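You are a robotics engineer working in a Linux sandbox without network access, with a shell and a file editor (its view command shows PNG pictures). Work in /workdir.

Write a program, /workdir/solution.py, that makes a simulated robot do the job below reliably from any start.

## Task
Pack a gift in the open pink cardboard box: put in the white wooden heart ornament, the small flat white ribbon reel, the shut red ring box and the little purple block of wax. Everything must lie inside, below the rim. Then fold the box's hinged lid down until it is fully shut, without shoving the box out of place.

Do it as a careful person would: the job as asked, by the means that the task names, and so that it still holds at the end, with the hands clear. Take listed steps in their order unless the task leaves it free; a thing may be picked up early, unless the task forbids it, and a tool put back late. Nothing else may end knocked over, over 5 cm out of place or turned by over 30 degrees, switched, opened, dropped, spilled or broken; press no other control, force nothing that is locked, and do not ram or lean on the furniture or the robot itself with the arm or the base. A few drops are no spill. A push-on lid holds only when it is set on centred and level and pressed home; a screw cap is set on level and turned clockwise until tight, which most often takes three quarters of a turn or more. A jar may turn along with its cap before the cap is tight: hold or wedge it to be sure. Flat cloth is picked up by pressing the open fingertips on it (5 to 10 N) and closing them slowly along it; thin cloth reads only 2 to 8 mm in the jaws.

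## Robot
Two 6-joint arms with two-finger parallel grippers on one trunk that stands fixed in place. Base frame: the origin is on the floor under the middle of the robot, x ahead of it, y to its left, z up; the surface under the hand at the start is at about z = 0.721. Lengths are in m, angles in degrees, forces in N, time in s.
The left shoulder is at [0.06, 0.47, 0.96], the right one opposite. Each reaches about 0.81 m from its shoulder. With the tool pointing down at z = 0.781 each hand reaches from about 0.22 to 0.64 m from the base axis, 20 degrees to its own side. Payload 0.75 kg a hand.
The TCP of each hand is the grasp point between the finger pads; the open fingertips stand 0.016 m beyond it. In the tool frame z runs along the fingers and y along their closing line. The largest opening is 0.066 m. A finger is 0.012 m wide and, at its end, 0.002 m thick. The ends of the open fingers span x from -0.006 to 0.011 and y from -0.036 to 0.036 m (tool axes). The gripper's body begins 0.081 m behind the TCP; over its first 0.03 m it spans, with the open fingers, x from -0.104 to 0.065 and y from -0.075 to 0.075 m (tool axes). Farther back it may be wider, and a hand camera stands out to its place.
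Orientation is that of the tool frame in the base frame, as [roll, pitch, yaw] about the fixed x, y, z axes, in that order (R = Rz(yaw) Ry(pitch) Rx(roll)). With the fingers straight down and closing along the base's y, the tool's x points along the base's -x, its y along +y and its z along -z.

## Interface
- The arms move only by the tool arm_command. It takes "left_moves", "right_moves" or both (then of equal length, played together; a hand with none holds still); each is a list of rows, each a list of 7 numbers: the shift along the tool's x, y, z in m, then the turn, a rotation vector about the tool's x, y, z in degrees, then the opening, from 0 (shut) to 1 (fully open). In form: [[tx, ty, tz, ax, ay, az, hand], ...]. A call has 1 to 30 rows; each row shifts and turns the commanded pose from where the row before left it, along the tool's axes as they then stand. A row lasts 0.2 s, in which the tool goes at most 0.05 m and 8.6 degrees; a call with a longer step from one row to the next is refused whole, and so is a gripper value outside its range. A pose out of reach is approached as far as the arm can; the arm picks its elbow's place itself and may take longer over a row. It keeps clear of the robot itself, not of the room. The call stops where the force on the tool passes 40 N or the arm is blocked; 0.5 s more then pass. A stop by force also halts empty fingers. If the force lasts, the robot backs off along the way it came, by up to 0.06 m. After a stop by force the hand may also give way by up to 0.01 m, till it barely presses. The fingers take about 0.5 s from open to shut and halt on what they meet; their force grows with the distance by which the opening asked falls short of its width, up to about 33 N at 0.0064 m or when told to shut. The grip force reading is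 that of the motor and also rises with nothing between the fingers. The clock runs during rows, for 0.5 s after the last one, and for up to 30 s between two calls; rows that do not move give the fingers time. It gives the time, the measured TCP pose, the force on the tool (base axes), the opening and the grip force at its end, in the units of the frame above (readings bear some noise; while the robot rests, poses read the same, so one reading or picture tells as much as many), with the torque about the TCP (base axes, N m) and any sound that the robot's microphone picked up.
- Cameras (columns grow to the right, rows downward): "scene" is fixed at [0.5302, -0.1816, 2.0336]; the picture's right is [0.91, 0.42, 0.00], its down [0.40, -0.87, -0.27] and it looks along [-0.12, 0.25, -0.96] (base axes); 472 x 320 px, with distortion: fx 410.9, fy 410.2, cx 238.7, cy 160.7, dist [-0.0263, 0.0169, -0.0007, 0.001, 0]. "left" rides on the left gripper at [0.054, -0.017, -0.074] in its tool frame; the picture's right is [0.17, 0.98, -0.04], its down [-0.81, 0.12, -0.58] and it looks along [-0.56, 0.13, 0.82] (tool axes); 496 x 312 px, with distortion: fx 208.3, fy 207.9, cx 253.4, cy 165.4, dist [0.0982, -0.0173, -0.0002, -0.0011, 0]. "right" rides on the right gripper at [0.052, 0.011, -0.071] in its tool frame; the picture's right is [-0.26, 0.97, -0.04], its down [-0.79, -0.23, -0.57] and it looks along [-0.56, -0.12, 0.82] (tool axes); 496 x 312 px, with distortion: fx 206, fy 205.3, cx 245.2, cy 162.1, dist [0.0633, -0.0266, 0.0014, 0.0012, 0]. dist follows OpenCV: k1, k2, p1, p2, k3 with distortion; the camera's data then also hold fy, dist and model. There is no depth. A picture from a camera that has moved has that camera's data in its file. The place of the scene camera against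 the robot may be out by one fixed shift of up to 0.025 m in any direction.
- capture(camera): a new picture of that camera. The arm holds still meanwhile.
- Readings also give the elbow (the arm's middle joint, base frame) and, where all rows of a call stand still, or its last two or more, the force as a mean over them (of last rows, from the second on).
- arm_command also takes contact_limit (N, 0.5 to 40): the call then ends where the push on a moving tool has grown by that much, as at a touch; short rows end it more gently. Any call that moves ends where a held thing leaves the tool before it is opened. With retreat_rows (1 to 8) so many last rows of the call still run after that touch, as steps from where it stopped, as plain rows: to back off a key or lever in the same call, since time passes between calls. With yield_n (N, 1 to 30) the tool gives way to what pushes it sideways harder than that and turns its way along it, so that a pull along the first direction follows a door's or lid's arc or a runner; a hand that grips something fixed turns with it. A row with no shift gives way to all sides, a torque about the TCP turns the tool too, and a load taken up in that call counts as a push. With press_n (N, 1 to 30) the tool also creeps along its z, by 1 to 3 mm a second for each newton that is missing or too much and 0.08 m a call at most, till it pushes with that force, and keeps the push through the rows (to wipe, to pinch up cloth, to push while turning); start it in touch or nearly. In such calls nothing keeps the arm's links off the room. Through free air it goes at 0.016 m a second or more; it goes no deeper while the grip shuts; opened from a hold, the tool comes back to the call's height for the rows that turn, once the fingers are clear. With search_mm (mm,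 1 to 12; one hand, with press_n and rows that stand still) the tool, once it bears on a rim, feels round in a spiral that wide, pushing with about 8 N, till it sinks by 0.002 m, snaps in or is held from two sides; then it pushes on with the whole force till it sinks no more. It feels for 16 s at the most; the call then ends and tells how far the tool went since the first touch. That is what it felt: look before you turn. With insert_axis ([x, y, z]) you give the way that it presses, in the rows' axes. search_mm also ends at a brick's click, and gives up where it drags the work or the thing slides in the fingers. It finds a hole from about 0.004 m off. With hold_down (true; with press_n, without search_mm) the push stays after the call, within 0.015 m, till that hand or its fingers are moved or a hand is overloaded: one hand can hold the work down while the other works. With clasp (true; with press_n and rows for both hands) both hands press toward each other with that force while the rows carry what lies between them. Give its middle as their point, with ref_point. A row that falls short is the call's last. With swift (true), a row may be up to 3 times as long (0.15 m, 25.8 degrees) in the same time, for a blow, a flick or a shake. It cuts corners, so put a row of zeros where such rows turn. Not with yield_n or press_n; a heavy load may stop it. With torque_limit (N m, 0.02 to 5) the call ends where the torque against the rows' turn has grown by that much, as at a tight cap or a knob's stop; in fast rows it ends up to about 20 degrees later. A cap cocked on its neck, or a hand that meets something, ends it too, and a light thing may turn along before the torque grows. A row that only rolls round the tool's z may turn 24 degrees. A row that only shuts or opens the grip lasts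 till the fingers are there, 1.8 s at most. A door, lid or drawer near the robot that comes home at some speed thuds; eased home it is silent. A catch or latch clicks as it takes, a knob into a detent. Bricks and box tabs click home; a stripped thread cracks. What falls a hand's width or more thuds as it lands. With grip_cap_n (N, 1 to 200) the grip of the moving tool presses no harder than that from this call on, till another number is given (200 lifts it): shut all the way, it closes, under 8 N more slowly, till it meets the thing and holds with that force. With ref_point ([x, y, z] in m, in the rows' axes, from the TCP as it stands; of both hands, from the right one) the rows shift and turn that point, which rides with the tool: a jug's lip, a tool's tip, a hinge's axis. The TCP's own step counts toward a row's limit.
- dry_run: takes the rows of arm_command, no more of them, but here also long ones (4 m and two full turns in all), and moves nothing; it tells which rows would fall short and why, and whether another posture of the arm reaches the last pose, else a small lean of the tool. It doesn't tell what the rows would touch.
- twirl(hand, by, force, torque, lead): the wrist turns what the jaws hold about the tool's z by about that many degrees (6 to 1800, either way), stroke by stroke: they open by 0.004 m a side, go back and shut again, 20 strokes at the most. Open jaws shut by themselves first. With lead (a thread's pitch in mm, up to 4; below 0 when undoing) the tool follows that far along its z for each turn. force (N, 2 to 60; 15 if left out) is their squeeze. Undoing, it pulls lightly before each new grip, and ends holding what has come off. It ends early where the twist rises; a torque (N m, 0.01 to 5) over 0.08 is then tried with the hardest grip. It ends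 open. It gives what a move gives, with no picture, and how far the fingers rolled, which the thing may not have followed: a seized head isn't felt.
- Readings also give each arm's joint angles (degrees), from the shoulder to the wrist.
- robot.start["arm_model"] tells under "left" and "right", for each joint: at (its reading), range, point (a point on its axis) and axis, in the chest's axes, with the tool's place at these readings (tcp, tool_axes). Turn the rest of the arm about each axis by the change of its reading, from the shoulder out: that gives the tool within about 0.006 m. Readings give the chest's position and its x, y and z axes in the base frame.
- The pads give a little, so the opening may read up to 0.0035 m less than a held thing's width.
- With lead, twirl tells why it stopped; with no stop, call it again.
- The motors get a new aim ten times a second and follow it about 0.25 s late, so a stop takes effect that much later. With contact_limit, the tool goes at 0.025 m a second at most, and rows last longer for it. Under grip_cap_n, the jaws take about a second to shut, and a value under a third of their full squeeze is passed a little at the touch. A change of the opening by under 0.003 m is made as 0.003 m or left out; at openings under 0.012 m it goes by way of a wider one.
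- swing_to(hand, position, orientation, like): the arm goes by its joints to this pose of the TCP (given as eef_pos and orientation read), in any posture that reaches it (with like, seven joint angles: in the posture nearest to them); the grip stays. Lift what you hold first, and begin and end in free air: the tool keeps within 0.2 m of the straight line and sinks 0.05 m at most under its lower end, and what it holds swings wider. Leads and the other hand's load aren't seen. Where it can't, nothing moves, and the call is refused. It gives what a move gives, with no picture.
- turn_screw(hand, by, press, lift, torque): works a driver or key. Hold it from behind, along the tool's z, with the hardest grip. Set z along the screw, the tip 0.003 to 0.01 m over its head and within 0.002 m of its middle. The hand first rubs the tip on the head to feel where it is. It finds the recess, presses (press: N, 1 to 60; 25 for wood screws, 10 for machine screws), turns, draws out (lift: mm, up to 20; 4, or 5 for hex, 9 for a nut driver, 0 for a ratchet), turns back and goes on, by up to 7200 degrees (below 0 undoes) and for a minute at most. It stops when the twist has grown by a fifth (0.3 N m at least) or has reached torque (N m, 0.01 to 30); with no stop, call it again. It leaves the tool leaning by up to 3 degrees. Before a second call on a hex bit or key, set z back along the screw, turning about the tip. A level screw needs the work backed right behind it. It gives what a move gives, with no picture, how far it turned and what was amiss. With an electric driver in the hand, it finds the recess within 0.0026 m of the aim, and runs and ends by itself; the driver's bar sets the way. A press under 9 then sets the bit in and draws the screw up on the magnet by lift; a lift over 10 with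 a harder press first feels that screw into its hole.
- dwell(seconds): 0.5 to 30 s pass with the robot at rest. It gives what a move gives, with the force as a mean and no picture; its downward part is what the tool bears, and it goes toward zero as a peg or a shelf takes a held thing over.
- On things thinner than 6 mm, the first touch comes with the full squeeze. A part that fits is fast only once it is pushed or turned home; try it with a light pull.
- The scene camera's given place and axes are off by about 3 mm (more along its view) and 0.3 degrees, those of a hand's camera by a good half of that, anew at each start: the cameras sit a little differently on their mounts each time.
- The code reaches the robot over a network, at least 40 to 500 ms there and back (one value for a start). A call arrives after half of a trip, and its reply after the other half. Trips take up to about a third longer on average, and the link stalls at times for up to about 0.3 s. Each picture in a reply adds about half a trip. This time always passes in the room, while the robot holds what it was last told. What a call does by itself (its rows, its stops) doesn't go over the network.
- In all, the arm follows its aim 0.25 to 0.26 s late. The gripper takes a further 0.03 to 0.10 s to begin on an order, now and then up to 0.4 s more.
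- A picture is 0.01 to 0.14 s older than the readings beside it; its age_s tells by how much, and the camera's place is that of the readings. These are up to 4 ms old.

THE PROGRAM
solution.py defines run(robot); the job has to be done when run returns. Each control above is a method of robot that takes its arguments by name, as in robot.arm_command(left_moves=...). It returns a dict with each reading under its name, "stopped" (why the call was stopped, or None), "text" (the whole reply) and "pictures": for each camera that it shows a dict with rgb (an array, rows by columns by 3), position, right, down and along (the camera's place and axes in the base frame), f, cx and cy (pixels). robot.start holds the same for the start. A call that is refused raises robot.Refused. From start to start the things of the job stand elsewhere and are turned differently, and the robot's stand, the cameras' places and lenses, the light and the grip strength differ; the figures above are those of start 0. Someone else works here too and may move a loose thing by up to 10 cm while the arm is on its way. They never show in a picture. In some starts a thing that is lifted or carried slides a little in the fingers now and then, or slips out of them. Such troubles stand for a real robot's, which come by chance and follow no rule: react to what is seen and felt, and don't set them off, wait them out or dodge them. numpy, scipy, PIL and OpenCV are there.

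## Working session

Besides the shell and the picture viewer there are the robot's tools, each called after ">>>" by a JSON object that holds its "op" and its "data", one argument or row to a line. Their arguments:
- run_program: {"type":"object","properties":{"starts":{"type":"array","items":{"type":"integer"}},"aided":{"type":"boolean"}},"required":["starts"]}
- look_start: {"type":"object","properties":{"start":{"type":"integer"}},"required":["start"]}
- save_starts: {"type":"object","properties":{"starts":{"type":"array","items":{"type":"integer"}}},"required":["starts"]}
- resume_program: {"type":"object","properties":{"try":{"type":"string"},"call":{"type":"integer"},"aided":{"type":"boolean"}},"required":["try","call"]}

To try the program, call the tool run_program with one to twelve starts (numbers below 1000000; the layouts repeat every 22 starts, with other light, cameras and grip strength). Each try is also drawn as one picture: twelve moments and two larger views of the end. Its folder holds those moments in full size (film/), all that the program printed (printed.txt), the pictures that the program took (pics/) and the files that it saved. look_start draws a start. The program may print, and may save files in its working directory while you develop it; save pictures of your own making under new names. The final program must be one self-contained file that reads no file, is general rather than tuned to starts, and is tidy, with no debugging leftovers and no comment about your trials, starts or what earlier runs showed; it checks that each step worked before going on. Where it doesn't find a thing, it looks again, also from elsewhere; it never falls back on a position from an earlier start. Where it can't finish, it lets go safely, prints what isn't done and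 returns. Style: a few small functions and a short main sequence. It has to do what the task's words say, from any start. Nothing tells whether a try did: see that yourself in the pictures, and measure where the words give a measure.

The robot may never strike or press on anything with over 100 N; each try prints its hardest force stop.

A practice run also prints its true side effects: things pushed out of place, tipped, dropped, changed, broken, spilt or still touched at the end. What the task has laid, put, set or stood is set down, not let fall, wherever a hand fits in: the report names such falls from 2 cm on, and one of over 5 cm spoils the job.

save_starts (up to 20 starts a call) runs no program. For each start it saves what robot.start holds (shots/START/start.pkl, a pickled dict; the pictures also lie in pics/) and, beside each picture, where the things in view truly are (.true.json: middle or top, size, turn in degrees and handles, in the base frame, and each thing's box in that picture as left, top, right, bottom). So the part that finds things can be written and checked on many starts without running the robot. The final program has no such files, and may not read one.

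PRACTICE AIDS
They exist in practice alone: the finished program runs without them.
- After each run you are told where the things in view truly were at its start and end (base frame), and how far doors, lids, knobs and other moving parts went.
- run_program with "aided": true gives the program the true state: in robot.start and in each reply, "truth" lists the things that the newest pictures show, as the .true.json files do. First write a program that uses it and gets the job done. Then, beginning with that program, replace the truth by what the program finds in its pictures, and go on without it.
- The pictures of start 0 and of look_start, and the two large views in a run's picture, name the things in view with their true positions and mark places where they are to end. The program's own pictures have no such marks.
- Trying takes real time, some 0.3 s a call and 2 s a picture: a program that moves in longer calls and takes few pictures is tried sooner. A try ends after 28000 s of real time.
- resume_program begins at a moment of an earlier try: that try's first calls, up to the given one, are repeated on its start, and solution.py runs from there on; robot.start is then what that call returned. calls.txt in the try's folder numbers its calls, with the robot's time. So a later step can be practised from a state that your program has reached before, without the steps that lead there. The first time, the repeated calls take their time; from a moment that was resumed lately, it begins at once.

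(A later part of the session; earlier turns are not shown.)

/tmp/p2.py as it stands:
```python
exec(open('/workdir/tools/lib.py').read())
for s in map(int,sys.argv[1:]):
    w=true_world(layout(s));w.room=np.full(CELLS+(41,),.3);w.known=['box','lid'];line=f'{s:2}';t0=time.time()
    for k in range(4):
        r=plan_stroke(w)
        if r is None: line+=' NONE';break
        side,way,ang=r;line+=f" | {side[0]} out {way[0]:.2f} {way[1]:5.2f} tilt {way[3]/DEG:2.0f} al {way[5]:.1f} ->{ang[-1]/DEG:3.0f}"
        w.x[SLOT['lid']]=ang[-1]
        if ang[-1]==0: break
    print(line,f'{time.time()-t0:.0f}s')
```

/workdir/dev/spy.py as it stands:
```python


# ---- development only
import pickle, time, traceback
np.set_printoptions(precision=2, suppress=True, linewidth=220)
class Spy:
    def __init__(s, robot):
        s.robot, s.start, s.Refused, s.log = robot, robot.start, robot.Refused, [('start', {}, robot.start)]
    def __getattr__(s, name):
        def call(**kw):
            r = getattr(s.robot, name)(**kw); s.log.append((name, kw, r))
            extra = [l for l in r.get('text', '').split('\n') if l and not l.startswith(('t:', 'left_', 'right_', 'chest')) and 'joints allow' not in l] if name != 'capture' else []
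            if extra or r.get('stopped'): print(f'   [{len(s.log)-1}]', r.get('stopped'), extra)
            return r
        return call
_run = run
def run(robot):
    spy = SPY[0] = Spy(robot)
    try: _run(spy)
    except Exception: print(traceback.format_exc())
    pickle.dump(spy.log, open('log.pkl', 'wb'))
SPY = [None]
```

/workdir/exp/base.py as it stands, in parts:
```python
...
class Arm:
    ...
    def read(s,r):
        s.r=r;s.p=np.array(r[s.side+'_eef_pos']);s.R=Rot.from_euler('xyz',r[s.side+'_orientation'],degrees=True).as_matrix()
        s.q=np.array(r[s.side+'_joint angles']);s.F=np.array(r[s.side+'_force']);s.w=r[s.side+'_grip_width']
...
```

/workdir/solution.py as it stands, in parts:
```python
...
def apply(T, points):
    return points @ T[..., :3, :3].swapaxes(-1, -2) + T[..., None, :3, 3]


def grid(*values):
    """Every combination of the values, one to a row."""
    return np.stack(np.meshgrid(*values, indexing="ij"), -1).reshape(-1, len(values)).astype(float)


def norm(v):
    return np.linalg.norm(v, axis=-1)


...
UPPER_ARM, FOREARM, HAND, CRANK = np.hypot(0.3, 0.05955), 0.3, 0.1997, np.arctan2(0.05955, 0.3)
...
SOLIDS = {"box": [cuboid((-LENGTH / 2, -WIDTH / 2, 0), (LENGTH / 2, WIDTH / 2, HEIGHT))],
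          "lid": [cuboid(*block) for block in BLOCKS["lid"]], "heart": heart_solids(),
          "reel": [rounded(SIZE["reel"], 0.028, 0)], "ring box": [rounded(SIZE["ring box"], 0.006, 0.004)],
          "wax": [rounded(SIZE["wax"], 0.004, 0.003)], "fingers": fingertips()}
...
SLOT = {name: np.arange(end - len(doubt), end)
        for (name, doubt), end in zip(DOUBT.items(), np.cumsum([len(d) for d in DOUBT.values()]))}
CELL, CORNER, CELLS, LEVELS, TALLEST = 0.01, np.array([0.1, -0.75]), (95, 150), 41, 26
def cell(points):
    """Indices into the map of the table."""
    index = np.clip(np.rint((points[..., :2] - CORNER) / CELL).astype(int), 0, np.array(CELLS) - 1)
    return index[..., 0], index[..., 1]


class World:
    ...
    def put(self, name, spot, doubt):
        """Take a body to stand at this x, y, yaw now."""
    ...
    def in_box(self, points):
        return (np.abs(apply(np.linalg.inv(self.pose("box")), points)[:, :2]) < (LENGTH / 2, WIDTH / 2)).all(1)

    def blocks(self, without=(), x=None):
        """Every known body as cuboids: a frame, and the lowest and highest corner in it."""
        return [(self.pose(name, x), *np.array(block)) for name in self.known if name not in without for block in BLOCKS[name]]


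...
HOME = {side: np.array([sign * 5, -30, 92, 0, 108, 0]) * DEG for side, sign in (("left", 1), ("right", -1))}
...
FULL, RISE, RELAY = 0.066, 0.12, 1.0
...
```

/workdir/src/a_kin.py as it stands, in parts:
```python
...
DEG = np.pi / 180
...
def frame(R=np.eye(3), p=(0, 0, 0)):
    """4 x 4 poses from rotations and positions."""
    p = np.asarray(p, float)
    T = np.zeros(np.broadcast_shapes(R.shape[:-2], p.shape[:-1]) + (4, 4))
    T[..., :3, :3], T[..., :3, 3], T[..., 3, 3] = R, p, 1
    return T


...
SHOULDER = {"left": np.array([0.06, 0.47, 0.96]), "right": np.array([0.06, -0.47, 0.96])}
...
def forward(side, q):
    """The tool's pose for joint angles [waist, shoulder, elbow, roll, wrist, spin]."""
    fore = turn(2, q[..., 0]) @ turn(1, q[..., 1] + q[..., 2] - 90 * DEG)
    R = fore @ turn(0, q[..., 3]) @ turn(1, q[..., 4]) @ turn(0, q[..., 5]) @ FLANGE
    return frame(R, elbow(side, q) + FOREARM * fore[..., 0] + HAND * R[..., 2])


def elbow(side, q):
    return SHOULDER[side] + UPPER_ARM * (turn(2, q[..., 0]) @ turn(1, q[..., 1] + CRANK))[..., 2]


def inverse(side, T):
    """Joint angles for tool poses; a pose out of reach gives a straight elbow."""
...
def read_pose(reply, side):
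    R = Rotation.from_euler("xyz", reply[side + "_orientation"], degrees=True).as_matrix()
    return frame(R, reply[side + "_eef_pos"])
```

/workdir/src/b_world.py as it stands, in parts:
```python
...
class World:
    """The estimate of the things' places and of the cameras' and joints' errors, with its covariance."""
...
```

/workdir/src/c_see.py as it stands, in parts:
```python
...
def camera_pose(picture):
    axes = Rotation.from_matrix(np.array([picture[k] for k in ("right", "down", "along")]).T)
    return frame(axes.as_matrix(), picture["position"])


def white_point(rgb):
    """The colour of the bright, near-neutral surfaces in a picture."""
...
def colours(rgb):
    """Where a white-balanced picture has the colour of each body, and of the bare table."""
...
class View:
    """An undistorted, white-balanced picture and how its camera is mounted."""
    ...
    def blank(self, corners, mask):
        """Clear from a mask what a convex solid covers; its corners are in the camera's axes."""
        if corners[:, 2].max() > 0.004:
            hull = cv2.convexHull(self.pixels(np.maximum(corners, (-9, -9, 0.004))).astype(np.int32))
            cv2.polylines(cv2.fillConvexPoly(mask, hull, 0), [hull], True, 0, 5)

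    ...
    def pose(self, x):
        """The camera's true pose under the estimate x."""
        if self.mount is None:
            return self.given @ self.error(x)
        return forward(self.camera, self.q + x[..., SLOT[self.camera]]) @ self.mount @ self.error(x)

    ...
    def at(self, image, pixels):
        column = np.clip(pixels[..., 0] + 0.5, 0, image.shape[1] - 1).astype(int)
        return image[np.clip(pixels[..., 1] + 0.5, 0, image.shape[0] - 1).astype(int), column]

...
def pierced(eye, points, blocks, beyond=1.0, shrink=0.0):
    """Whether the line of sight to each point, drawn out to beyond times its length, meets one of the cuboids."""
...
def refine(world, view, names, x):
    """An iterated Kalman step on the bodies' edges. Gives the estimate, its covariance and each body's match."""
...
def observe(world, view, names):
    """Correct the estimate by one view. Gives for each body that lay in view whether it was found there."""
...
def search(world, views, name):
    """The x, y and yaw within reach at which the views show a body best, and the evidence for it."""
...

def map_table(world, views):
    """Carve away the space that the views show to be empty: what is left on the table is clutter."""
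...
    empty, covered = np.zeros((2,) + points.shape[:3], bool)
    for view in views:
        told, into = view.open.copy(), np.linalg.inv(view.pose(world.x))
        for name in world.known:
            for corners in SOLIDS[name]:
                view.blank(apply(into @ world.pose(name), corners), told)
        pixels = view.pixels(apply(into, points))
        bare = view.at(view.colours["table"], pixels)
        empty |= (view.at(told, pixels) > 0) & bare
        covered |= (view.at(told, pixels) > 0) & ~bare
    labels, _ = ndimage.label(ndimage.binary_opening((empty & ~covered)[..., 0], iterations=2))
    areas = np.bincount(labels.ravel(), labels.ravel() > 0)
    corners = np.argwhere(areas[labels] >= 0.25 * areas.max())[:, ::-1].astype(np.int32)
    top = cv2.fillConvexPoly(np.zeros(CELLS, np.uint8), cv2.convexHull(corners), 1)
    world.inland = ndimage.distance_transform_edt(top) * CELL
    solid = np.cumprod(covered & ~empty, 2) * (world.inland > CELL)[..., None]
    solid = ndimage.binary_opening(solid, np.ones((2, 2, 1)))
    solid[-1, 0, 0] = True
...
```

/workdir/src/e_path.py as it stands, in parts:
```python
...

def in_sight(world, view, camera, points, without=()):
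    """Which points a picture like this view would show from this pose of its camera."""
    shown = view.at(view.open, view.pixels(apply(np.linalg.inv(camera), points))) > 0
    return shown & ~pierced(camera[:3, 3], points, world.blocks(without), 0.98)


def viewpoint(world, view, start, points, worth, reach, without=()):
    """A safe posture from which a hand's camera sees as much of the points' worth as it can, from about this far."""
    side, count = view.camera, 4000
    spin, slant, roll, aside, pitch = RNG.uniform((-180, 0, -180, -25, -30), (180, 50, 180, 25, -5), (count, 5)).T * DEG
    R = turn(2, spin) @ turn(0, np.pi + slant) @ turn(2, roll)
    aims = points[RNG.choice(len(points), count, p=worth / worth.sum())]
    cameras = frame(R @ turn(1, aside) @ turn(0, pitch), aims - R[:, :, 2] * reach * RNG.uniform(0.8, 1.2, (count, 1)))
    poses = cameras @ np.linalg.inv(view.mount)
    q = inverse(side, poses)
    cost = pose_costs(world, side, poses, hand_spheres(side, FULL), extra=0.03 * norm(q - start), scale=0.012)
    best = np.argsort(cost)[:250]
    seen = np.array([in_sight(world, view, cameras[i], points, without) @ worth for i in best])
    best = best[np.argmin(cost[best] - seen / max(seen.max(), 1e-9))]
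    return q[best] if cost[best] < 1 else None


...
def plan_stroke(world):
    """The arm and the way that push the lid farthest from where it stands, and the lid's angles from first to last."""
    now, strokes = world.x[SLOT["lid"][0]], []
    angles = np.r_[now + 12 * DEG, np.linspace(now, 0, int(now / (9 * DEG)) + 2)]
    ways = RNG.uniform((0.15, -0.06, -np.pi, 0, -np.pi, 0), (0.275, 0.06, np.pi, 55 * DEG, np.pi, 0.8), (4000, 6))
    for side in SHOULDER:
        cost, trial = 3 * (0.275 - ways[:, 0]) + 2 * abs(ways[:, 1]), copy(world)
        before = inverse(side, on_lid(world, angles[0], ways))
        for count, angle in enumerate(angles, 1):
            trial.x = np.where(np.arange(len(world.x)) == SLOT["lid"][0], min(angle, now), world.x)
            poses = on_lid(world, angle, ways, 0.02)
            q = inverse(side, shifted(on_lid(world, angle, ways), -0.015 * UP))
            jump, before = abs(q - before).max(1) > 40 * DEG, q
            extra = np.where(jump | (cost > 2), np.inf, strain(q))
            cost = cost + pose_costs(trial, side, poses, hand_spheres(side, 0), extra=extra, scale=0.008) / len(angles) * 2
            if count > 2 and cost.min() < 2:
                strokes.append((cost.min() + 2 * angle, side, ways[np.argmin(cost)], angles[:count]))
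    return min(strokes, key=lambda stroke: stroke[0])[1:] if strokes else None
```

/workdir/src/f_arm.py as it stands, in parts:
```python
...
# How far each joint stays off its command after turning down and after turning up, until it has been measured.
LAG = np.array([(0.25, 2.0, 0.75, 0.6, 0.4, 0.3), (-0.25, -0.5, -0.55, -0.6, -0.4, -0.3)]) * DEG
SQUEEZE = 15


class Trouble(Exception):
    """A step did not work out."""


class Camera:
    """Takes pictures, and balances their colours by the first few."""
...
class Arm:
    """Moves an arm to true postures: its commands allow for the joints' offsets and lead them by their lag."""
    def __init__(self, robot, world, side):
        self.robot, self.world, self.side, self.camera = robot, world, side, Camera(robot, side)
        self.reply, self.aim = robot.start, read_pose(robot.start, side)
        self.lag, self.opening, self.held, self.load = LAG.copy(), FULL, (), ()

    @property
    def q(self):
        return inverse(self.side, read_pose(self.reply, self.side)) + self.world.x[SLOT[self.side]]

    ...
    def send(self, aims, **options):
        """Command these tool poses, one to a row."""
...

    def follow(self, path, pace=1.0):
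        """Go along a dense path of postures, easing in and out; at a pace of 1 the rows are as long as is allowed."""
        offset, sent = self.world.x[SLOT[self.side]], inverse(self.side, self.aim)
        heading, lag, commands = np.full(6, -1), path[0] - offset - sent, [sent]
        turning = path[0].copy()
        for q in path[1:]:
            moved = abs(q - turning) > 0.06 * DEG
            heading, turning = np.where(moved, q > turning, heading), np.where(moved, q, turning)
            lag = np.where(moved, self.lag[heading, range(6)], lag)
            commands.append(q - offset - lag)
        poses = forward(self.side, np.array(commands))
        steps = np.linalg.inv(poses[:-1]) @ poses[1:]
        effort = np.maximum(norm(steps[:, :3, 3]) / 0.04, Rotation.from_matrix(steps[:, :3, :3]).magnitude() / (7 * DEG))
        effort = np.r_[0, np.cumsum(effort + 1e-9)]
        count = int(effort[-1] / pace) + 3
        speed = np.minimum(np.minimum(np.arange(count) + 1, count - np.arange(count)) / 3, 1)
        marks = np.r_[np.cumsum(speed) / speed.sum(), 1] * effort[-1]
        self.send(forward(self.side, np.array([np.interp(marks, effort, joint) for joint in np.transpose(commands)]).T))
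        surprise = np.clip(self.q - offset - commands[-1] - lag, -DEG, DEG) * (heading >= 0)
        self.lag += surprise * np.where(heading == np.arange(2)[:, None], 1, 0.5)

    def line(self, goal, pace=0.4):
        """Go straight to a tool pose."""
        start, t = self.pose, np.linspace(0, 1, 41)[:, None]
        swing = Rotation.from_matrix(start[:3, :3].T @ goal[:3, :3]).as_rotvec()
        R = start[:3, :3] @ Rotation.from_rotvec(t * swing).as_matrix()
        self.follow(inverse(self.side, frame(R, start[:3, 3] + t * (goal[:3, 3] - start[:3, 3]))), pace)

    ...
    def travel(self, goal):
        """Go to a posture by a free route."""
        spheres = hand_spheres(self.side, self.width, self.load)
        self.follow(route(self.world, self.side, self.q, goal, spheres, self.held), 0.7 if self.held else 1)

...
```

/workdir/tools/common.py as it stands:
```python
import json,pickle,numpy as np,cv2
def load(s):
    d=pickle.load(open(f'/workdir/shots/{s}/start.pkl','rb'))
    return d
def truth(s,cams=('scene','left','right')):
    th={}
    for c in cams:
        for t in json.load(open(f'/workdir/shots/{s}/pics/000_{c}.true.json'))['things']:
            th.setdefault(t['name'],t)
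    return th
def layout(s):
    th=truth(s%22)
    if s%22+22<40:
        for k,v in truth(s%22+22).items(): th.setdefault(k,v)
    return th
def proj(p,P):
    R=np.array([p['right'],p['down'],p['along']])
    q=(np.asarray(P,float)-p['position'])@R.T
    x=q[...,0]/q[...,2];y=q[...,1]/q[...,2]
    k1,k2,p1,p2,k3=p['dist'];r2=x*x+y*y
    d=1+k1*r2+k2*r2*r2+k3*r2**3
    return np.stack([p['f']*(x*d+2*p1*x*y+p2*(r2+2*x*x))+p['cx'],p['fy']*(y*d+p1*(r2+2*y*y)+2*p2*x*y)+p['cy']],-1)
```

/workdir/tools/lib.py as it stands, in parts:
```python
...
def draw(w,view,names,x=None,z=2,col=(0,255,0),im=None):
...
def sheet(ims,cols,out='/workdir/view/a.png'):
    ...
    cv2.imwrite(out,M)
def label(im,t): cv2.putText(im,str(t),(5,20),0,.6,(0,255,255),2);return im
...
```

```bash
cd /workdir && sed -i 's/ways = RNG.uniform((0.15, -0.06, -np.pi, 0, -np.pi, 0), (0.275, 0.06, np.pi, 55 \* DEG, np.pi, 0.8), (4000, 6))/ways = RNG.uniform((0.15, -0.07, -np.pi, 0, -np.pi, 0), (0.275, 0.07, np.pi, 100 * DEG, np.pi, 0.8), (40000, 6))/' src/e_path.py
export OMP_NUM_THREADS=1; (python3 /tmp/p2.py $(seq 0 10) > /tmp/o1 & python3 /tmp/p2.py $(seq 11 21) > /tmp/o2; wait); cat /tmp/o1 /tmp/o2
```

```text
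 0 | l out 0.16  0.06 tilt 52 al 0.1 ->  0 2s
 1 | l out 0.15  0.04 tilt 64 al 0.1 ->  0 2s
 2 | l out 0.21  0.06 tilt 54 al 0.0 ->  0 3s
 3 | r out 0.27  0.05 tilt 69 al 0.7 ->  0 2s
 4 | l out 0.22 -0.07 tilt 81 al 0.1 ->  0 2s
 5 | l out 0.27  0.00 tilt 34 al 0.2 ->  0 3s
 6 | l out 0.17  0.05 tilt 64 al 0.1 -> 18 | l out 0.27  0.00 tilt 34 al 0.2 ->  0 3s
 7 | l out 0.24 -0.02 tilt 46 al 0.6 ->  0 2s
 8 | r out 0.27  0.00 tilt 46 al 0.5 ->  0 3s
 9 | l out 0.27 -0.07 tilt 65 al 0.5 ->  0 2s
10 | r out 0.19 -0.07 tilt 48 al 0.0 ->  0 2s
11 | r out 0.15  0.07 tilt 53 al 0.2 -> 26 | l out 0.27 -0.01 tilt 49 al 0.7 ->  0 3s
12 | r out 0.17  0.01 tilt 60 al 0.0 -> 26 | l out 0.27  0.01 tilt 35 al 0.2 ->  0 4s
13 | r out 0.26 -0.01 tilt 56 al 0.7 ->  0 3s
14 | r out 0.22  0.05 tilt 48 al 0.1 ->  0 2s
15 | l out 0.17 -0.02 tilt 55 al 0.0 -> 26 | r out 0.26 -0.00 tilt 39 al 0.4 ->  0 4s
16 | l out 0.26 -0.07 tilt 48 al 0.3 ->  0 2s
17 | l out 0.26 -0.00 tilt 49 al 0.1 ->  0 2s
18 | r out 0.16  0.06 tilt 54 al 0.1 -> 25 | l out 0.27  0.02 tilt 42 al 0.6 ->  0 3s
19 | l out 0.15 -0.02 tilt 42 al 0.1 ->  0 2s
20 | l out 0.27 -0.01 tilt 44 al 0.0 ->  0 2s
21 | l out 0.22 -0.05 tilt 43 al 0.0 ->  0 3s
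```

>>> {"op": "run_program", "data": {
  "starts": [0,1]
}}

```text
start 0: the program ran to its end; ended at 65 s after 23 calls; force stops 0; side effects: none; picture: runs/008_start0/film.png
truly, at the start (base frame, m): heart ornament middle [0.322, -0.046, 0.763], turned -33.0 degrees; shoe box middle [0.645, 0.192, 0.769], turned 164.0 degrees; ribbon reel middle [0.294, 0.062, 0.728], turned 72.0 degrees; ring box middle [0.426, 0.257, 0.731], turned 92.0 degrees; wax melt middle [0.308, 0.285, 0.728], turned -173.0 degrees; shoe box lid middle [0.599, 0.032, 0.967], turned to 98.0 degrees (shut 0.0, open 105.0); punch lever middle [0.34, -0.246, 0.919], turned to -0.0 degrees (shut 0.0, open 35.0); punch ram middle [0.339, -0.197, 0.81], slid to -0.0 (shut 0.0, open 0.016)
truly, at the end (base frame, m): heart ornament middle [0.322, -0.046, 0.763], turned -33.0 degrees; shoe box middle [0.645, 0.192, 0.769], turned 164.0 degrees; ribbon reel middle [0.294, 0.062, 0.728], turned 72.0 degrees; ring box middle [0.426, 0.257, 0.731], turned 92.0 degrees; wax melt middle [0.308, 0.285, 0.728], turned -173.0 degrees; shoe box lid middle [0.599, 0.032, 0.967], turned to 98.0 degrees (shut 0.0, open 105.0); punch lever middle [0.34, -0.246, 0.919], turned to -0.0 degrees (shut 0.0, open 35.0)
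truly, parts that move: shoe box lid turns from 0 (shut) to 105 (open) degrees: 98 at the start, 98 to 98 on the way, 98 at the end; punch lever turns from 0 (shut) to 35 (open) degrees: -0 at the start, -0 to -0 on the way, -0 at the end; punch ram slides from 0 (shut) to 16 (open) mm: -0 at the start, -0 to -0 on the way, -0 at the end; label printer lid turns from 0 (shut) to 105 (open) degrees: -0 at the start, -0 to -0 on the way, -0 at the end; counting money box lid turns from 0 (shut) to 105 (open) degrees: -0 at the start, -0 to -0 on the way, -0 at the end; label printer print button slides from 0 (shut) to 3 (open) mm: -0 at the start, -0 to -0 on the way, -0 at the end
box [0.65 0.21 1.29] 7.317917580784574
ring box [ 0.43  0.27 -0.01] 3.486374435835971
wax [0.31 0.3  1.53] 1.919526594567847
5 left [-96.71 -12.54  93.32  29.86  89.64 -42.7 ] [-1.34  0.44 -0.18  1.06  0.54 -1.04] [0.12 0.15 1.14] [] 0.59 0.4s
7 left [  6.4  -51.59 116.   -35.51 104.23 -20.03] [ 2.72 -1.17  0.43 -2.32  1.41  1.73] [0.17 0.37 1.17] [] 0.29 0.4s
9 left [  61.68   -3.11   95.01  -50.42  105.42 -106.1 ] [-1.09  1.05  0.14 -0.36 -1.05  0.29] [0.34 0.65 1.13] [] 0.14 0.5s
11 left [  60.05  -20.14  119.37  -60.69   82.3  -143.31] [ 0.32  1.04 -0.08 -0.08  0.53  0.16] [0.34 0.61 1.11] [] 0.10 0.5s
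[[ 0.91  0.72  0.67 -0.85  0.76  0.83]
 [ 1.07 -0.06 -0.24 -1.32 -0.23  1.6 ]] [-0.37  0.67 -0.36  1.19  1.4   0.92]
15 right [ 68.87   0.1   78.03 -13.38  75.4   30.3 ] [ 0.66  0.95 -0.28 -0.68  0.    0.77] [ 0.26 -0.07  1.15] [] 0.06 0.5s
18 right [ -7.13  28.98  53.74  32.72  81.35 150.31] [ 0.08  0.16 -1.    0.79  0.05  0.09] [ 0.62 -0.43  1.07] [] 0.03 0.5s
20 right [-30.56   8.56  81.98  57.05  87.46 107.23] [-0.21  0.16  0.76  0.26  0.08 -0.3 ] [ 0.5  -0.53  1.13] [] 0.01 0.5s
22 right [ 34.72 -18.35  86.43  39.    91.44  31.79] [ 0.25 -0.5  -0.18 -0.8  -0.14  0.62] [ 0.23 -0.2   1.23] [] 0.01 0.5s
[[-0.    1.11 -0.44  0.35  0.49  0.16]
 [ 0.31 -0.28 -0.75 -0.54  0.07  0.28]] [ 1.32 -0.07  0.32 -4.12 -0.11  0.83]

start 1: the program ran to its end; ended at 54 s after 21 calls; force stops 0; side effects: none; picture: runs/008_start1/film.png
truly, at the start (base frame, m): heart ornament middle [0.675, -0.159, 0.761], turned -116.0 degrees; shoe box middle [0.651, 0.133, 0.767], turned 152.0 degrees; ribbon reel middle [0.609, -0.132, 0.727], turned 39.0 degrees; ring box middle [0.472, -0.031, 0.73], turned -174.0 degrees; wax melt middle [0.433, 0.155, 0.727], turned -154.0 degrees; shoe box lid middle [0.564, -0.031, 0.962], turned to 105.0 degrees (shut 0.0, open 105.0)
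truly, at the end (base frame, m): heart ornament middle [0.675, -0.159, 0.761], turned -116.0 degrees; shoe box middle [0.651, 0.133, 0.767], turned 152.0 degrees; ribbon reel middle [0.609, -0.132, 0.727], turned 39.0 degrees; ring box middle [0.472, -0.031, 0.73], turned -174.0 degrees; wax melt middle [0.433, 0.155, 0.727], turned -154.0 degrees; shoe box lid middle [0.564, -0.031, 0.962], turned to 105.0 degrees (shut 0.0, open 105.0)
truly, parts that move: shoe box lid turns from 0 (shut) to 105 (open) degrees: 105 at the start, 105 to 105 on the way, 105 at the end; punch lever turns from 0 (shut) to 35 (open) degrees: -0 at the start, -0 to -0 on the way, -0 at the end; punch ram slides from 0 (shut) to 16 (open) mm: -0 at the start, -0 to -0 on the way, -0 at the end
box [0.65 0.12 1.07] 7.204256796043569
ring box [ 0.47 -0.04  0.14] 4.061125726018684
wax [0.43 0.15 0.52] 2.2171663729744213
5 left [-14.39  -2.63  89.64  20.05  87.89  68.89] [-0.01  0.47 -0.09 -0.46 -0.59 -0.34] [0.43 0.43 1.09] [] 0.77 0.5s
7 left [-58.62 -17.38  92.47   3.98 106.88  15.55] [-0.36 -0.91  0.14 -0.36  0.14 -0.39] [0.2  0.26 1.14] [] 0.33 0.4s
9 left [-89.93 -34.93 124.47   8.15  97.17 -14.56] [-0.64 -0.29 -0.2   0.54  0.34 -0.34] [0.09 0.32 1.05] [] 0.16 0.4s
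11 left [-102.42  -50.98  137.15   44.52  104.93   17.11] [-0.66 -0.27  0.29  0.93  0.51 -0.88] [0.18 0.38 1.07] [] 0.10 0.5s
[[-0.42  0.09  0.94  0.02 -0.1   0.46]
 [ 0.92 -0.6  -0.03 -0.54 -0.48 -0.39]] [ 0.59  0.28  0.4  -4.48 -0.42  0.42]
14 right [ -44.12   10.66   68.57   22.75  101.9  -133.51] [ 0.14  0.83 -0.39  0.77  0.51  0.31] [ 0.4  -0.7   1.11] ['fingers'] 0.04 0.6s
16 right [ -45.72  -51.72  122.09   28.32   95.19 -132.67] [-1.13 -1.31  0.33  0.26  0.17 -1.  ] [ 0.21 -0.49  1.12] [] 0.02 0.4s
18 right [  14.05   18.39   52.61    6.08   95.56 -132.65] [ 0.89  0.74 -0.52 -0.8  -0.03  1.06] [ 0.52 -0.32  1.12] [] 0.01 0.4s
20 right [ 54.51 -27.74  92.39   8.43  81.38  85.2 ] [ 0.48  0.24  0.14 -0.26 -0.3   0.39] [ 0.21 -0.21  1.22] [] 0.01 0.5s
[[-0.25  0.36  0.18  0.23  0.34 -0.06]
 [ 0.53 -0.14 -0.33 -0.81 -0.08 -0.19]] [ 1.22  0.02  0.47 -3.11 -0.91  0.38]
```

```bash
cd /workdir && cat >> tools/lib.py <<'E'
def readlog(run): return pickle.load(open(f'/workdir/runs/{run}/log.pkl','rb'))
def moves(run):
    log=readlog(run);aim={s:read_pose(log[0][2],s) for s in SHOULDER}
    for i,(name,kw,r) in enumerate(log):
        if name!='arm_command': continue
        side='left' if 'left_moves' in kw else 'right';A=[aim[side]]
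        for row in kw[side+'_moves']: A.append(A[-1]@frame(Rotation.from_rotvec(row[3:6],degrees=True).as_matrix(),row[:3]))
        aim[side]=read_pose(r,side) if r['stopped'] else A[-1]
        yield i,side,np.array(A),r
E
cat > /tmp/m1.py <<'E'
exec(open('/workdir/tools/lib.py').read())
for run in sys.argv[1:]:
  for i,side,A,r in moves(run):
    Q=inverse(side,A)/DEG;qm=inverse(side,read_pose(r,side))/DEG
    print(i,side[0],len(A)-1,'lag',(qm-Q[-1]).round(1),'last',(Q[-2]-Q[-3]).round(1),'q',qm.round(0),'mm',((read_pose(r,side)-A[-1])[:3,3]*1e3).round(0))
E
python3 /tmp/m1.py 008_start0 008_start1
```

```text
1 l 11 lag [ 1.4  0.8 -0.4 -1.1  0.2  0.7] last [ 2.8 -1.6  1.7 -0.  -0.6  2.5] q [  7. -31.  92.  -1. 108.   1.] mm [ 3.  1. -0.]
2 r 5 lag [-0.3  0.4 -0.2  0.2  0.3 -0.3] last [-1.  -2.1  0.2 -0.  -0.2 -0.3] q [ -6. -32.  92.  -0. 108.  -1.] mm [ 1. -0. -0.]
4 l 14 lag [-0.6 -0.6  0.6  0.5  0.1 -0.2] last [-2.   1.6 -0.3  1.3  0.8 -1.2] q [-98. -12.  93.  31.  90. -44.] mm [-2.  3.  0.]
6 l 17 lag [ 3.   0.1 -0.1 -1.2  1.5  1.9] last [ 3.4 -1.   0.3 -1.2  0.8  0.5] q [  9. -53. 116. -40. 104. -19.] mm [0. 2. 1.]
8 l 26 lag [ 0.2 -0.   1.  -0.3  0.   0.6] last [ 0.5  0.9 -0.3 -0.4  0.5 -1.5] q [  60.   -3.   95.  -52.  103. -108.] mm [-1. -1. -4.]
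10 l 10 lag [ 0.6  1.8 -0.1 -0.3  1.   0.7] last [ 0.  -0.8  1.1 -0.5 -1.  -1.7] q [  60.  -20.  120.  -62.   82. -144.] mm [ 0.  4. -6.]
12 l 30 lag [ 2.4  0.7  0.7 -1.6 -0.2  1.3] last [-1.9 -0.  -0.6  1.1  1.8  5. ] q [ 13. -31.  94.  -5. 100. -16.] mm [ 3.  4. -7.]
13 l 5 lag [ 2.6  0.5  0.7 -1.5 -0.2  1.6] last [-0.6 -0.1 -0.3  0.2  0.8  1.7] q [  8. -32.  92.  -2. 106.  -1.] mm [ 2.  4. -5.]
14 r 15 lag [ 0.2 -0.   0.6 -0.5  0.3  0.2] last [ 1.6  0.8 -0.2 -0.6 -0.9  1.4] q [ 70.   1.  78. -14.  75.  31.] mm [-0. -2. -4.]
16 r 30 lag [ 0.1  0.3 -0.6 -0.7  1.   0.1] last [-3.3  1.8 -1.4  2.  -1.3  3. ] q [ -5.  27.  54.  35.  83. 147.] mm [-2. -0. -1.]
17 r 3 lag [ 0.1  0.1 -0.4 -0.4  0.3  0.2] last [-1.1  0.6 -0.5  0.7 -0.5  0.9] q [ -8.  29.  53.  37.  81. 150.] mm [-0.  0.  0.]
19 r 9 lag [-0.1  1.7 -0.1 -0.1 -0.3 -0.2] last [-1.6 -1.1  1.   0.2  0.8 -1.6] q [-32.   9.  82.  61.  88. 106.] mm [  6.  -5. -12.]
21 r 24 lag [ 0.3  1.2 -0.2 -0.9  0.2  0.4] last [ 1.6 -0.1  0.   0.3 -0.4 -1. ] q [ 34. -19.  86.  42.  91.  32.] mm [ 5.  2. -8.]
23 r 12 lag [-0.  -0.3 -0.8  0.4  0.1  0.2] last [-1.3  0.1  0.4 -1.4  0.7 -0.6] q [ -6. -30.  91.   5. 109.  -1.] mm [-1.  1.  5.]
1 l 13 lag [ 2.6  0.6 -0.2 -1.6  0.4  1.9] last [ 2.7 -1.9  2.1  0.  -0.7  2.5] q [  8. -31.  92.  -2. 108.   2.] mm [ 1.  4. -1.]
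2 r 5 lag [-0.2  0.5 -0.3  0.2  0.1 -0.2] last [-1.  -2.1  0.2 -0.  -0.2 -0. ] q [ -5. -32.  92.   0. 108.  -0.] mm [ 2. -0. -0.]
4 l 17 lag [ 0.7 -0.5  0.8 -1.1 -0.2  0.4] last [-0.2  0.9 -0.4  0.1 -0.6  1.9] q [-14.  -2.  90.  20.  87.  69.] mm [-3.  2. -2.]
6 l 11 lag [ 0.4  0.3 -0.1  0.  -0.6  0.2] last [-2.2 -0.3  0.3 -0.7  1.2 -2.2] q [-59. -18.  93.   8. 106.  16.] mm [ 3. -2. -1.]
8 l 8 lag [-0.3  0.  -0.3  0.6 -0.2 -0.1] last [-1.2 -0.1  2.2 -0.2  0.1 -0.8] q [-91. -35. 125.  13.  97. -15.] mm [ 1. -2.  2.]
10 l 12 lag [-0.9 -0.2 -0.  -0.   0.3 -0.9] last [-0.1 -0.2  0.8  1.3  0.9  1.1] q [-104.  -51.  138.   50.  105.   16.] mm [-1. -1.  0.]
12 l 21 lag [ 2.5 -0.6  0.9 -1.8 -0.5  2.1] last [ 1.4  0.9 -1.2 -0.1  0.9 -0.8] q [  7. -30.  92.   2. 108.   2.] mm [-2.  3. -3.]
13 r 19 lag [-0.  -0.2  0.5  0.2 -0.   0.2] last [-0.5  0.7 -0.6  1.   0.1 -2.2] q [ -44.   11.   68.   24.  102. -133.] mm [-1.  1. -1.]
15 r 11 lag [-1.2  0.1 -0.1  0.4  0.1 -0.8] last [-0.4 -2.2  1.   1.2  1.4 -1.2] q [ -47.  -53.  123.   32.   95. -133.] mm [ 0. -2.  1.]
17 r 14 lag [-0.   0.1  0.1 -0.4  0.4  0.2] last [ 0.8  1.9 -2.2  0.2 -0.2 -0.4] q [  14.   19.   52.    9.   95. -132.] mm [-1. -2. -2.]
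19 r 30 lag [ 0.5  1.  -0.3 -0.6 -0.2  0. ] last [ 1.  -0.7  0.2  0.4  0.1  2.9] q [ 54. -27.  92.  11.  82.  85.] mm [ 3.  4. -4.]
21 r 12 lag [-0.3  0.4 -0.3  0.2 -0.1 -0.1] last [-3.  -0.2  0.3 -0.2  1.3 -3.2] q [ -6. -31.  91.   3. 109.  -1.] mm [ 2. -0.  1.]
```

```bash
cd /workdir && cat > /tmp/m2.py <<'E'
exec(open('/workdir/tools/lib.py').read())
from scipy.optimize import least_squares
def lever(side,q):
    T=forward(side,q);w=T[...,:3,3]-.1*T[...,:3,2];u=np.stack([np.cos(q[...,0]),np.sin(q[...,0])],-1);e=elbow(side,q)
    return ((w[...,:2]-SHOULDER[side][:2])*u).sum(-1),((w-e)[...,:2]*u).sum(-1),((e-SHOULDER[side])[...,:2]*u).sum(-1)
rows=[]
for run in ('007_start3','007_start13','007_start17'):
    log=readlog(run);st=load(int(run.split('start')[1]))
    for side in SHOULDER:
        M=[m for t,c,m in log if c=='move' and m['side']==side]
        qc=np.array([m['qc'] for m in M])*DEG;qm=np.array([m['qm'] for m in M])*DEG;d=np.array([m['qc']-m['q0'] for m in M])
        T0=read_pose(st,side);L=lever(side,qm)
        def lagof(p): 
            D=T0@frame(Rotation.from_rotvec(p[:3]).as_matrix(),p[3:6])@np.linalg.inv(T0);return (qm-inverse(side,D@forward(side,qc)))/DEG
        def res(p):
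            lag=lagof(p);out=[]
            for j in range(6):
                ok=abs(d[:,j])>5;s=np.sign(d[ok,j]);A=np.c_[s,s*L[0][ok]] if j in(0,3,4,5) else np.c_[s,s*0+1,s*L[j-1][ok],L[j-1][ok]]
                out.append(lag[ok,j]-A@np.linalg.lstsq(A,lag[ok,j],rcond=None)[0])
            return np.concatenate(out)
        f=least_squares(res,np.zeros(6),x_scale=.003);Tc=T0@frame(Rotation.from_rotvec(f.x[:3]).as_matrix(),f.x[3:])
        print(run,side,'rms',res(np.zeros(6)).std().round(2),f.fun.std().round(2),'read',T0[:3,3]*1e3,st[side+'_orientation'],'fit',Tc[:3,3]*1e3,Rotation.from_matrix(Tc[:3,:3]).as_euler('xyz',degrees=True))
        lag=lagof(f.x)
        for j in (1,2):
            for sg in(-1,1):
                ok=d[:,j]*sg>5
                if ok.sum()>2: k=np.polyfit(L[j-1][ok],lag[ok,j],1);print('   j',j,sg,ok.sum(),k,(lag[ok,j]-np.polyval(k,L[j-1][ok])).std().round(2),end='')
        print();print('    others',[np.median(lag[:,j]*np.sign(d[:,j])).round(2) for j in(0,3,4,5)])
E
python3 /tmp/m2.py
```

```text
007_start3 left rms 0.33 0.24 read [ 300.5  470.4 1189.3] [179.9, -0.5, 179.9] fit [ 299.76  470.31 1191.79] [179.92   0.08 179.91]
   j 1 -1 8 [ 5.52 -0.5 ] 0.12   j 1 1 5 [0.1  0.19] 0.21   j 2 -1 6 [ 9.76 -2.45] 0.52   j 2 1 9 [ 1.58 -0.36] 0.26
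    others [np.float64(-0.13), np.float64(-0.16), np.float64(-0.09), np.float64(-0.2)]
007_start3 right rms 0.32 0.18 read [ 254.5 -140.7 1193.3] [-179.4, -0.4, -179.9] fit [ 252.99 -143.98 1200.38] [ 179.77    0.21 -179.9 ]
   j 1 -1 6 [4.55 0.27] 0.14   j 1 1 5 [ 1.71 -0.7 ] 0.19   j 2 -1 7 [1.06 0.66] 0.27   j 2 1 7 [ 4.25 -1.55] 0.15
    others [np.float64(-0.24), np.float64(-0.33), np.float64(-0.18), np.float64(-0.28)]
007_start13 left rms 0.61 0.17 read [ 299.7  470.6 1157.5] [-180.0, -0.5, 179.9] fit [ 300.64  470.25 1159.65] [179.68  -0.11 179.98]
   j 1 -1 6 [ 4.76 -0.28] 0.15   j 1 1 6 [-1.49  0.77] 0.05   j 2 -1 8 [16.96 -4.69] 0.31   j 2 1 6 [ 2.35 -0.87] 0.1
    others [np.float64(-0.11), np.float64(-0.23), np.float64(-0.14), np.float64(-0.24)]
007_start13 right rms 0.54 0.23 read [ 253.4 -142.  1205.4] [-179.5, -0.4, -180.0] fit [ 250.79 -145.39 1212.01] [179.55   0.19 179.95]
   j 1 -1 6 [3.79 0.55] 0.16   j 1 1 7 [ 2.9  -0.98] 0.32   j 2 -1 7 [-18.11   6.53] 0.35   j 2 1 8 [ 4.89 -1.82] 0.19
    others [np.float64(-0.19), np.float64(-0.18), np.float64(-0.33), np.float64(-0.1)]
007_start17 left rms 0.5 0.33 read [ 299.8  469.6 1158. ] [179.9, -0.4, -179.9] fit [ 298.52  469.26 1161.06] [ 179.68    0.24 -179.83]
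   j 1 -1 7 [3.2  0.82] 0.1   j 1 1 6 [ 4.55 -2.48] 0.53   j 2 -1 9 [12.26 -2.81] 0.61   j 2 1 7 [ 8.03 -3.14] 0.26
    others [np.float64(-0.21), np.float64(-0.38), np.float64(-0.3), np.float64(-0.22)]
007_start17 right rms 0.42 0.33 read [ 249.1 -149.6 1203.5] [-179.4, -0.3, 179.9] fit [ 247.38 -152.4  1208.29] [179.95  -0.01 179.94]
   j 1 -1 7 [ 4.83 -0.06] 0.23   j 1 1 5 [-10.85   6.27] 0.35   j 2 -1 7 [ 45.15 -13.57] 0.54   j 2 1 8 [ 0.18 -0.38] 0.41
    others [np.float64(-0.16), np.float64(-0.25), np.float64(0.04), np.float64(-0.26)]
```

```bash
cd /workdir && cat >> tools/lib.py <<'E'
def logviews(run):
    """views as the program saw them: list of (index, View)"""
    log=readlog(run);st=log[0][2];wh={};out=[];last=st
    for i,(name,kw,r) in enumerate(log):
        if name=='arm_command': last=r
        if name!='capture': continue
        c=kw['camera'];p=r['pictures'][c];W=wh.setdefault(c,[])
        if len(W)<3: W.append(white_point(p['rgb']))
        mount=np.linalg.inv(read_pose(st,c))@camera_pose(st['pictures'][c]) if c!='scene' else None
        v=View(p,np.median(W,0),c,mount,last[c+'_grip_width'] if c!='scene' else 0);v.i=i;v.width=last.get(c+'_grip_width');out.append(v)
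    return out
E
cat > /tmp/v2.py <<'E'
exec(open('/workdir/tools/lib.py').read())
vs=logviews(sys.argv[1]);w=World()
a,b=(int(sys.argv[2]),int(sys.argv[3])) if len(sys.argv)>2 else (0,9)
sheet([label(draw(w,v,[],z=1),f'{v.i} {v.camera}') for v in vs[a:b]],3)
E
python3 /tmp/v2.py 008_start1
```

```text
(no output)
```

View /workdir/view/a.png

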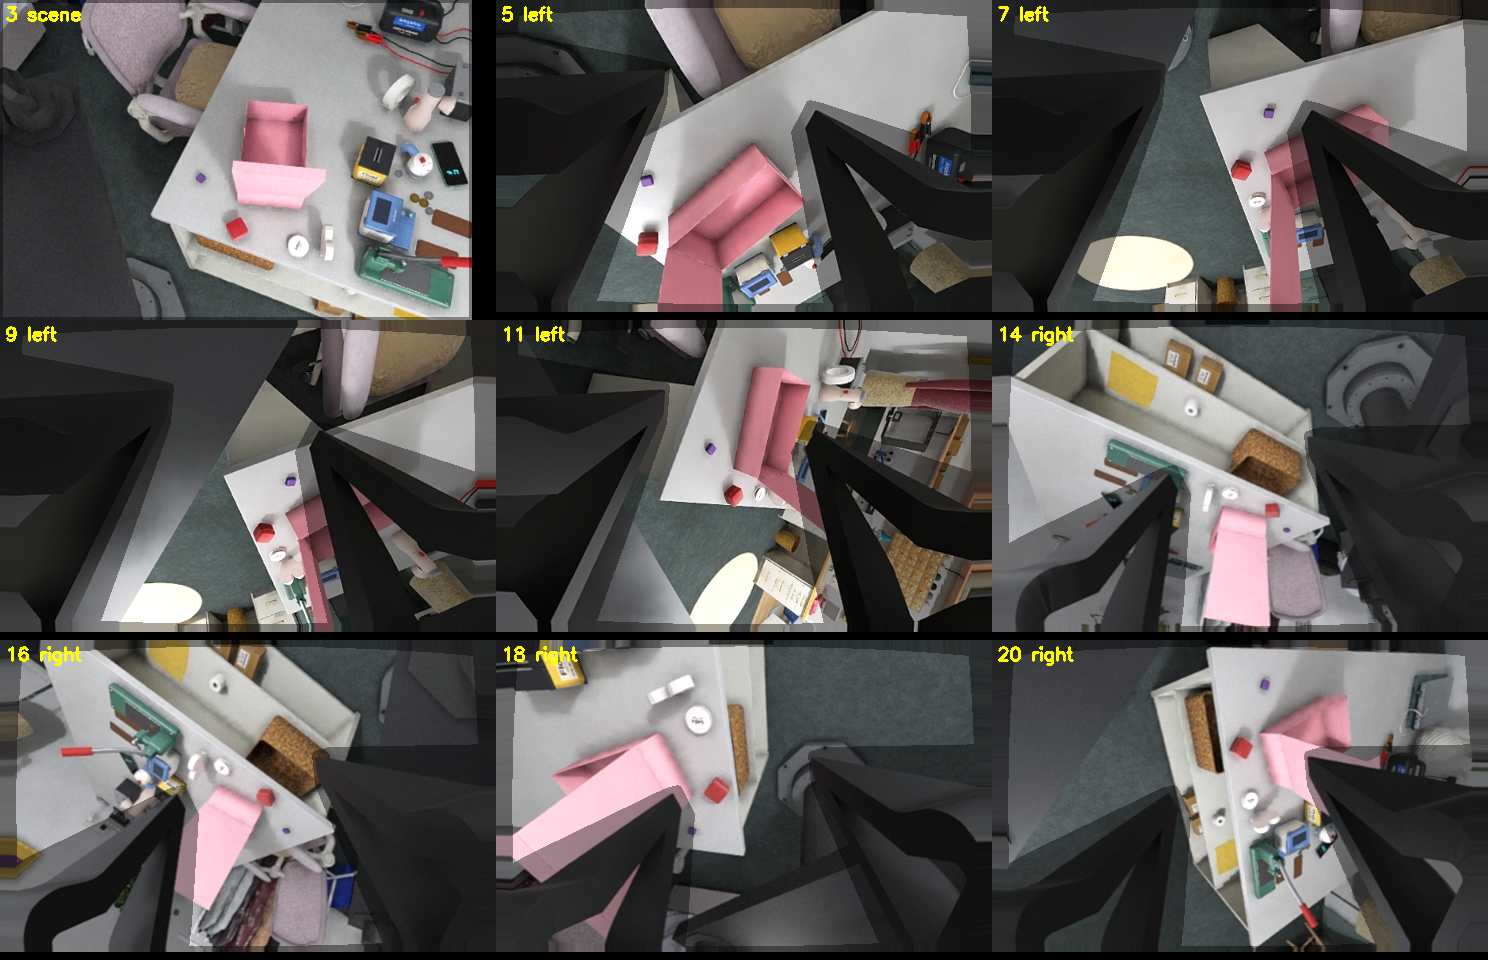

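```bash
cd /workdir && python3 - <<'E'
p='src/c_see.py';s=open(p).read()
i=s.index('def map_table(')
s=s[:i]+'''def carve(world, views):
    """For the cells over the table: which are seen against its bare top, and which against something else."""
    points = grid(*(np.arange(n) * CELL for n in CELLS + (TALLEST,))).reshape(*CELLS, TALLEST, 3) + np.r_[CORNER, world.table]
    empty, covered = np.zeros((2,) + points.shape[:3], bool)
    for view in views:
        told, into = view.open.copy(), np.linalg.inv(view.pose(world.x))
        for name in world.known:
            for corners in SOLIDS[name]:
                view.blank(apply(into @ world.pose(name), corners), told)
        pixels = view.pixels(apply(into, points))
        bare = view.at(view.colours["table"], pixels)
        empty |= (view.at(told, pixels) > 0) & bare
        covered |= (view.at(told, pixels) > 0) & ~bare
    return empty, covered


def map_table(world, views):
    """Work out how far inside the table's edge each place lies."""
    empty, covered = carve(world, views)
    labels, _ = ndimage.label(ndimage.binary_opening((empty & ~covered)[..., 0], iterations=2))
    areas = np.bincount(labels.ravel(), labels.ravel() > 0)
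    corners = np.argwhere(areas[labels] >= 0.25 * areas.max())[:, ::-1].astype(np.int32)
    top = cv2.fillConvexPoly(np.zeros(CELLS, np.uint8), cv2.convexHull(corners), 1)
    world.inland = ndimage.distance_transform_edt(top) * CELL


def map_clutter(world, views):
    """Take whatever stands on the table and is not seen to be empty for clutter."""
    empty, covered = carve(world, views)
    solid = np.cumprod(covered & ~empty, 2) * (world.inland > CELL)[..., None]
    solid = ndimage.binary_opening(solid, np.ones((2, 2, 1)))
    solid[-1, 0, 0] = True
    world.room = ndimage.distance_transform_edt(~np.pad(solid, ((0, 0), (0, 0), (0, LEVELS - TALLEST)))) * CELL


'''
open(p,'w').write(s)

p='src/e_path.py';s=open(p).read()
old=s[s.index('def in_sight'):s.index('def viewpoint')]
s=s.replace(old,'''def in_sight(world, view, camera, points, reach, without=()):
    """0 to 1: how well a picture like this view would show each point from this pose of its camera."""
    shown = view.at(view.open, view.pixels(apply(np.linalg.inv(camera), points))) > 0
    shown &= ~pierced(camera[:3, 3], points, world.blocks(without), 0.98)
    return shown * np.minimum(reach / norm(points - camera[:3, 3]), 1) ** 2


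''').replace("cameras[i], points, without) @ worth","cameras[i], points, reach, without) @ worth")
open(p,'w').write(s)

p='src/f_arm.py';s=open(p).read()
s=s.replace('''LAG = np.array([(0.25, 2.0, 0.75, 0.6, 0.4, 0.3), (-0.25, -0.5, -0.55, -0.6, -0.4, -0.3)]) * DEG
SQUEEZE = 15
''','''LAG = np.array([(0.2, 2.1, 0.8, 0.3, 0.2, 0.25), (-0.2, -0.4, -0.35, -0.3, -0.2, -0.25)]) * DEG
SQUEEZE = 15


def leverage(side, q):
    """Factors on the joints' lag: that of the shoulder grows with how far out the hand is."""
    T = forward(side, q)
    out = norm((T[..., :3, 3] - T[..., :3, 2] * HAND / 2 - SHOULDER[side])[..., :2])
    return np.where(np.arange(6) == 1, (out[..., None] + 0.03) / 0.5, 1)
''')
s=s.replace('''        self.reply, self.aim = robot.start, read_pose(robot.start, side)
        self.lag, self.opening, self.held, self.load = LAG.copy(), FULL, (), ()
''','''        self.reply, self.lag, self.opening, self.held, self.load = robot.start, LAG.copy(), FULL, (), ()
        self.aim = forward(side, self.q - LAG.mean(0) * leverage(side, self.q))
''')
old=s[s.index('    def follow'):s.index('    def line')]
s=s.replace(old,'''    def follow(self, path, pace=1.0):
        """Go along a dense path of postures, and learn the lag from where the arm comes to rest."""
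        offset, lever = self.world.x[SLOT[self.side]], leverage(self.side, path)
        commands, last, heading = [inverse(self.side, self.aim)], path[0], np.full(6, -1)
        lag = path[0] - offset - commands[0]
        for q, factor in zip(path[1:], lever[1:]):
            moved = abs(q - last) > 0.06 * DEG
            heading, last = np.where(moved, q > last, heading), np.where(moved, q, last)
            lag = np.where(moved, self.lag[heading, range(6)] * factor, lag)
            commands.append(q - offset - lag)
        self.send(forward(self.side, paced(self.side, np.array(commands), pace)))
        surprise = np.clip((self.q - path[-1]) / np.maximum(lever[-1], 0.7), -0.7 * DEG, 0.7 * DEG) * (heading >= 0)
        self.lag += surprise * np.where(heading == np.arange(2)[:, None], 1, 0.4)

''')
s=s.replace('''class Trouble(''','''def paced(side, path, pace):
    """Postures along a path, one to a row, easing in and out; at a pace of 1 the rows are nearly as long as is allowed."""
    poses = forward(side, path)
    steps = np.linalg.inv(poses[:-1]) @ poses[1:]
    effort = np.maximum(norm(steps[:, :3, 3]) / 0.04, Rotation.from_matrix(steps[:, :3, :3]).magnitude() / (7 * DEG))
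    effort = np.r_[0, np.cumsum(effort + 1e-9)]
    count = int(effort[-1] / pace) + 3
    speed = np.minimum(np.minimum(np.arange(count) + 1, count - np.arange(count)) / 3, 1)
    marks = np.r_[np.cumsum(speed) / speed.sum(), 1] * effort[-1]
    return np.array([np.interp(marks, effort, joint) for joint in path.T]).T


class Trouble(''')
open(p,'w').write(s)
E
cat > dev/survey.py <<'E'
def run(robot):
    world = World(); arms = [Arm(robot, world, side) for side in SHOULDER]; scene = Camera(robot, "scene")
    for arm in arms: arm.follow(np.linspace(arm.q, HOME[arm.side], 40))
    views = [scene.view()]
    for name in ("box", "ring box", "wax"):
        spot, score = search(world, views, name)
        world.put(name, spot, [0.03, 0.03, 0.1])
        world.x, world.cov, m = refine(world, views[0], [name] + ["lid"] * (name == "box"), world.x)
    map_table(world, views)
    xy = grid(np.arange(0.22, 0.8, 0.03), np.arange(-0.5, 0.5, 0.03))
    points = np.c_[xy, np.full(len(xy), world.table + 0.02)]
    points = points[~world.in_box(points) & (world.inland[cell(points)] > 0)]
    rim = apply(world.pose("box"), SOLIDS["box"][0])
    worth = np.ones(len(points)); line = ''
    for arm in arms:
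        for k in range(4):
            q = viewpoint(world, arm.camera.sample, arm.q, np.r_[points, rim], np.r_[worth / worth.sum(), np.full(8, 0.1 if k == 0 else 0.02)], 0.45)
            arm.travel(q); e = arm.pose[:3, 3] - forward(arm.side, q)[:3, 3]
            view = arm.view(); found = observe(world, view, world.known + ["fingers"]); views.append(view)
            worth *= 1 - 0.8 * in_sight(world, view, view.pose(world.x), points, 0.45)
            line += f' {norm(e)*1e3:.0f}' + ''.join('!' + n[0] for n in found if not found[n])
        arm.travel(HOME[arm.side])
    print(line, f'{worth.mean():.2f}')
E
cat src/[a-f]_*.py dev/survey.py dev/spy.py > solution.py; python3 -c "import solution"
```

```text
(no output)
```

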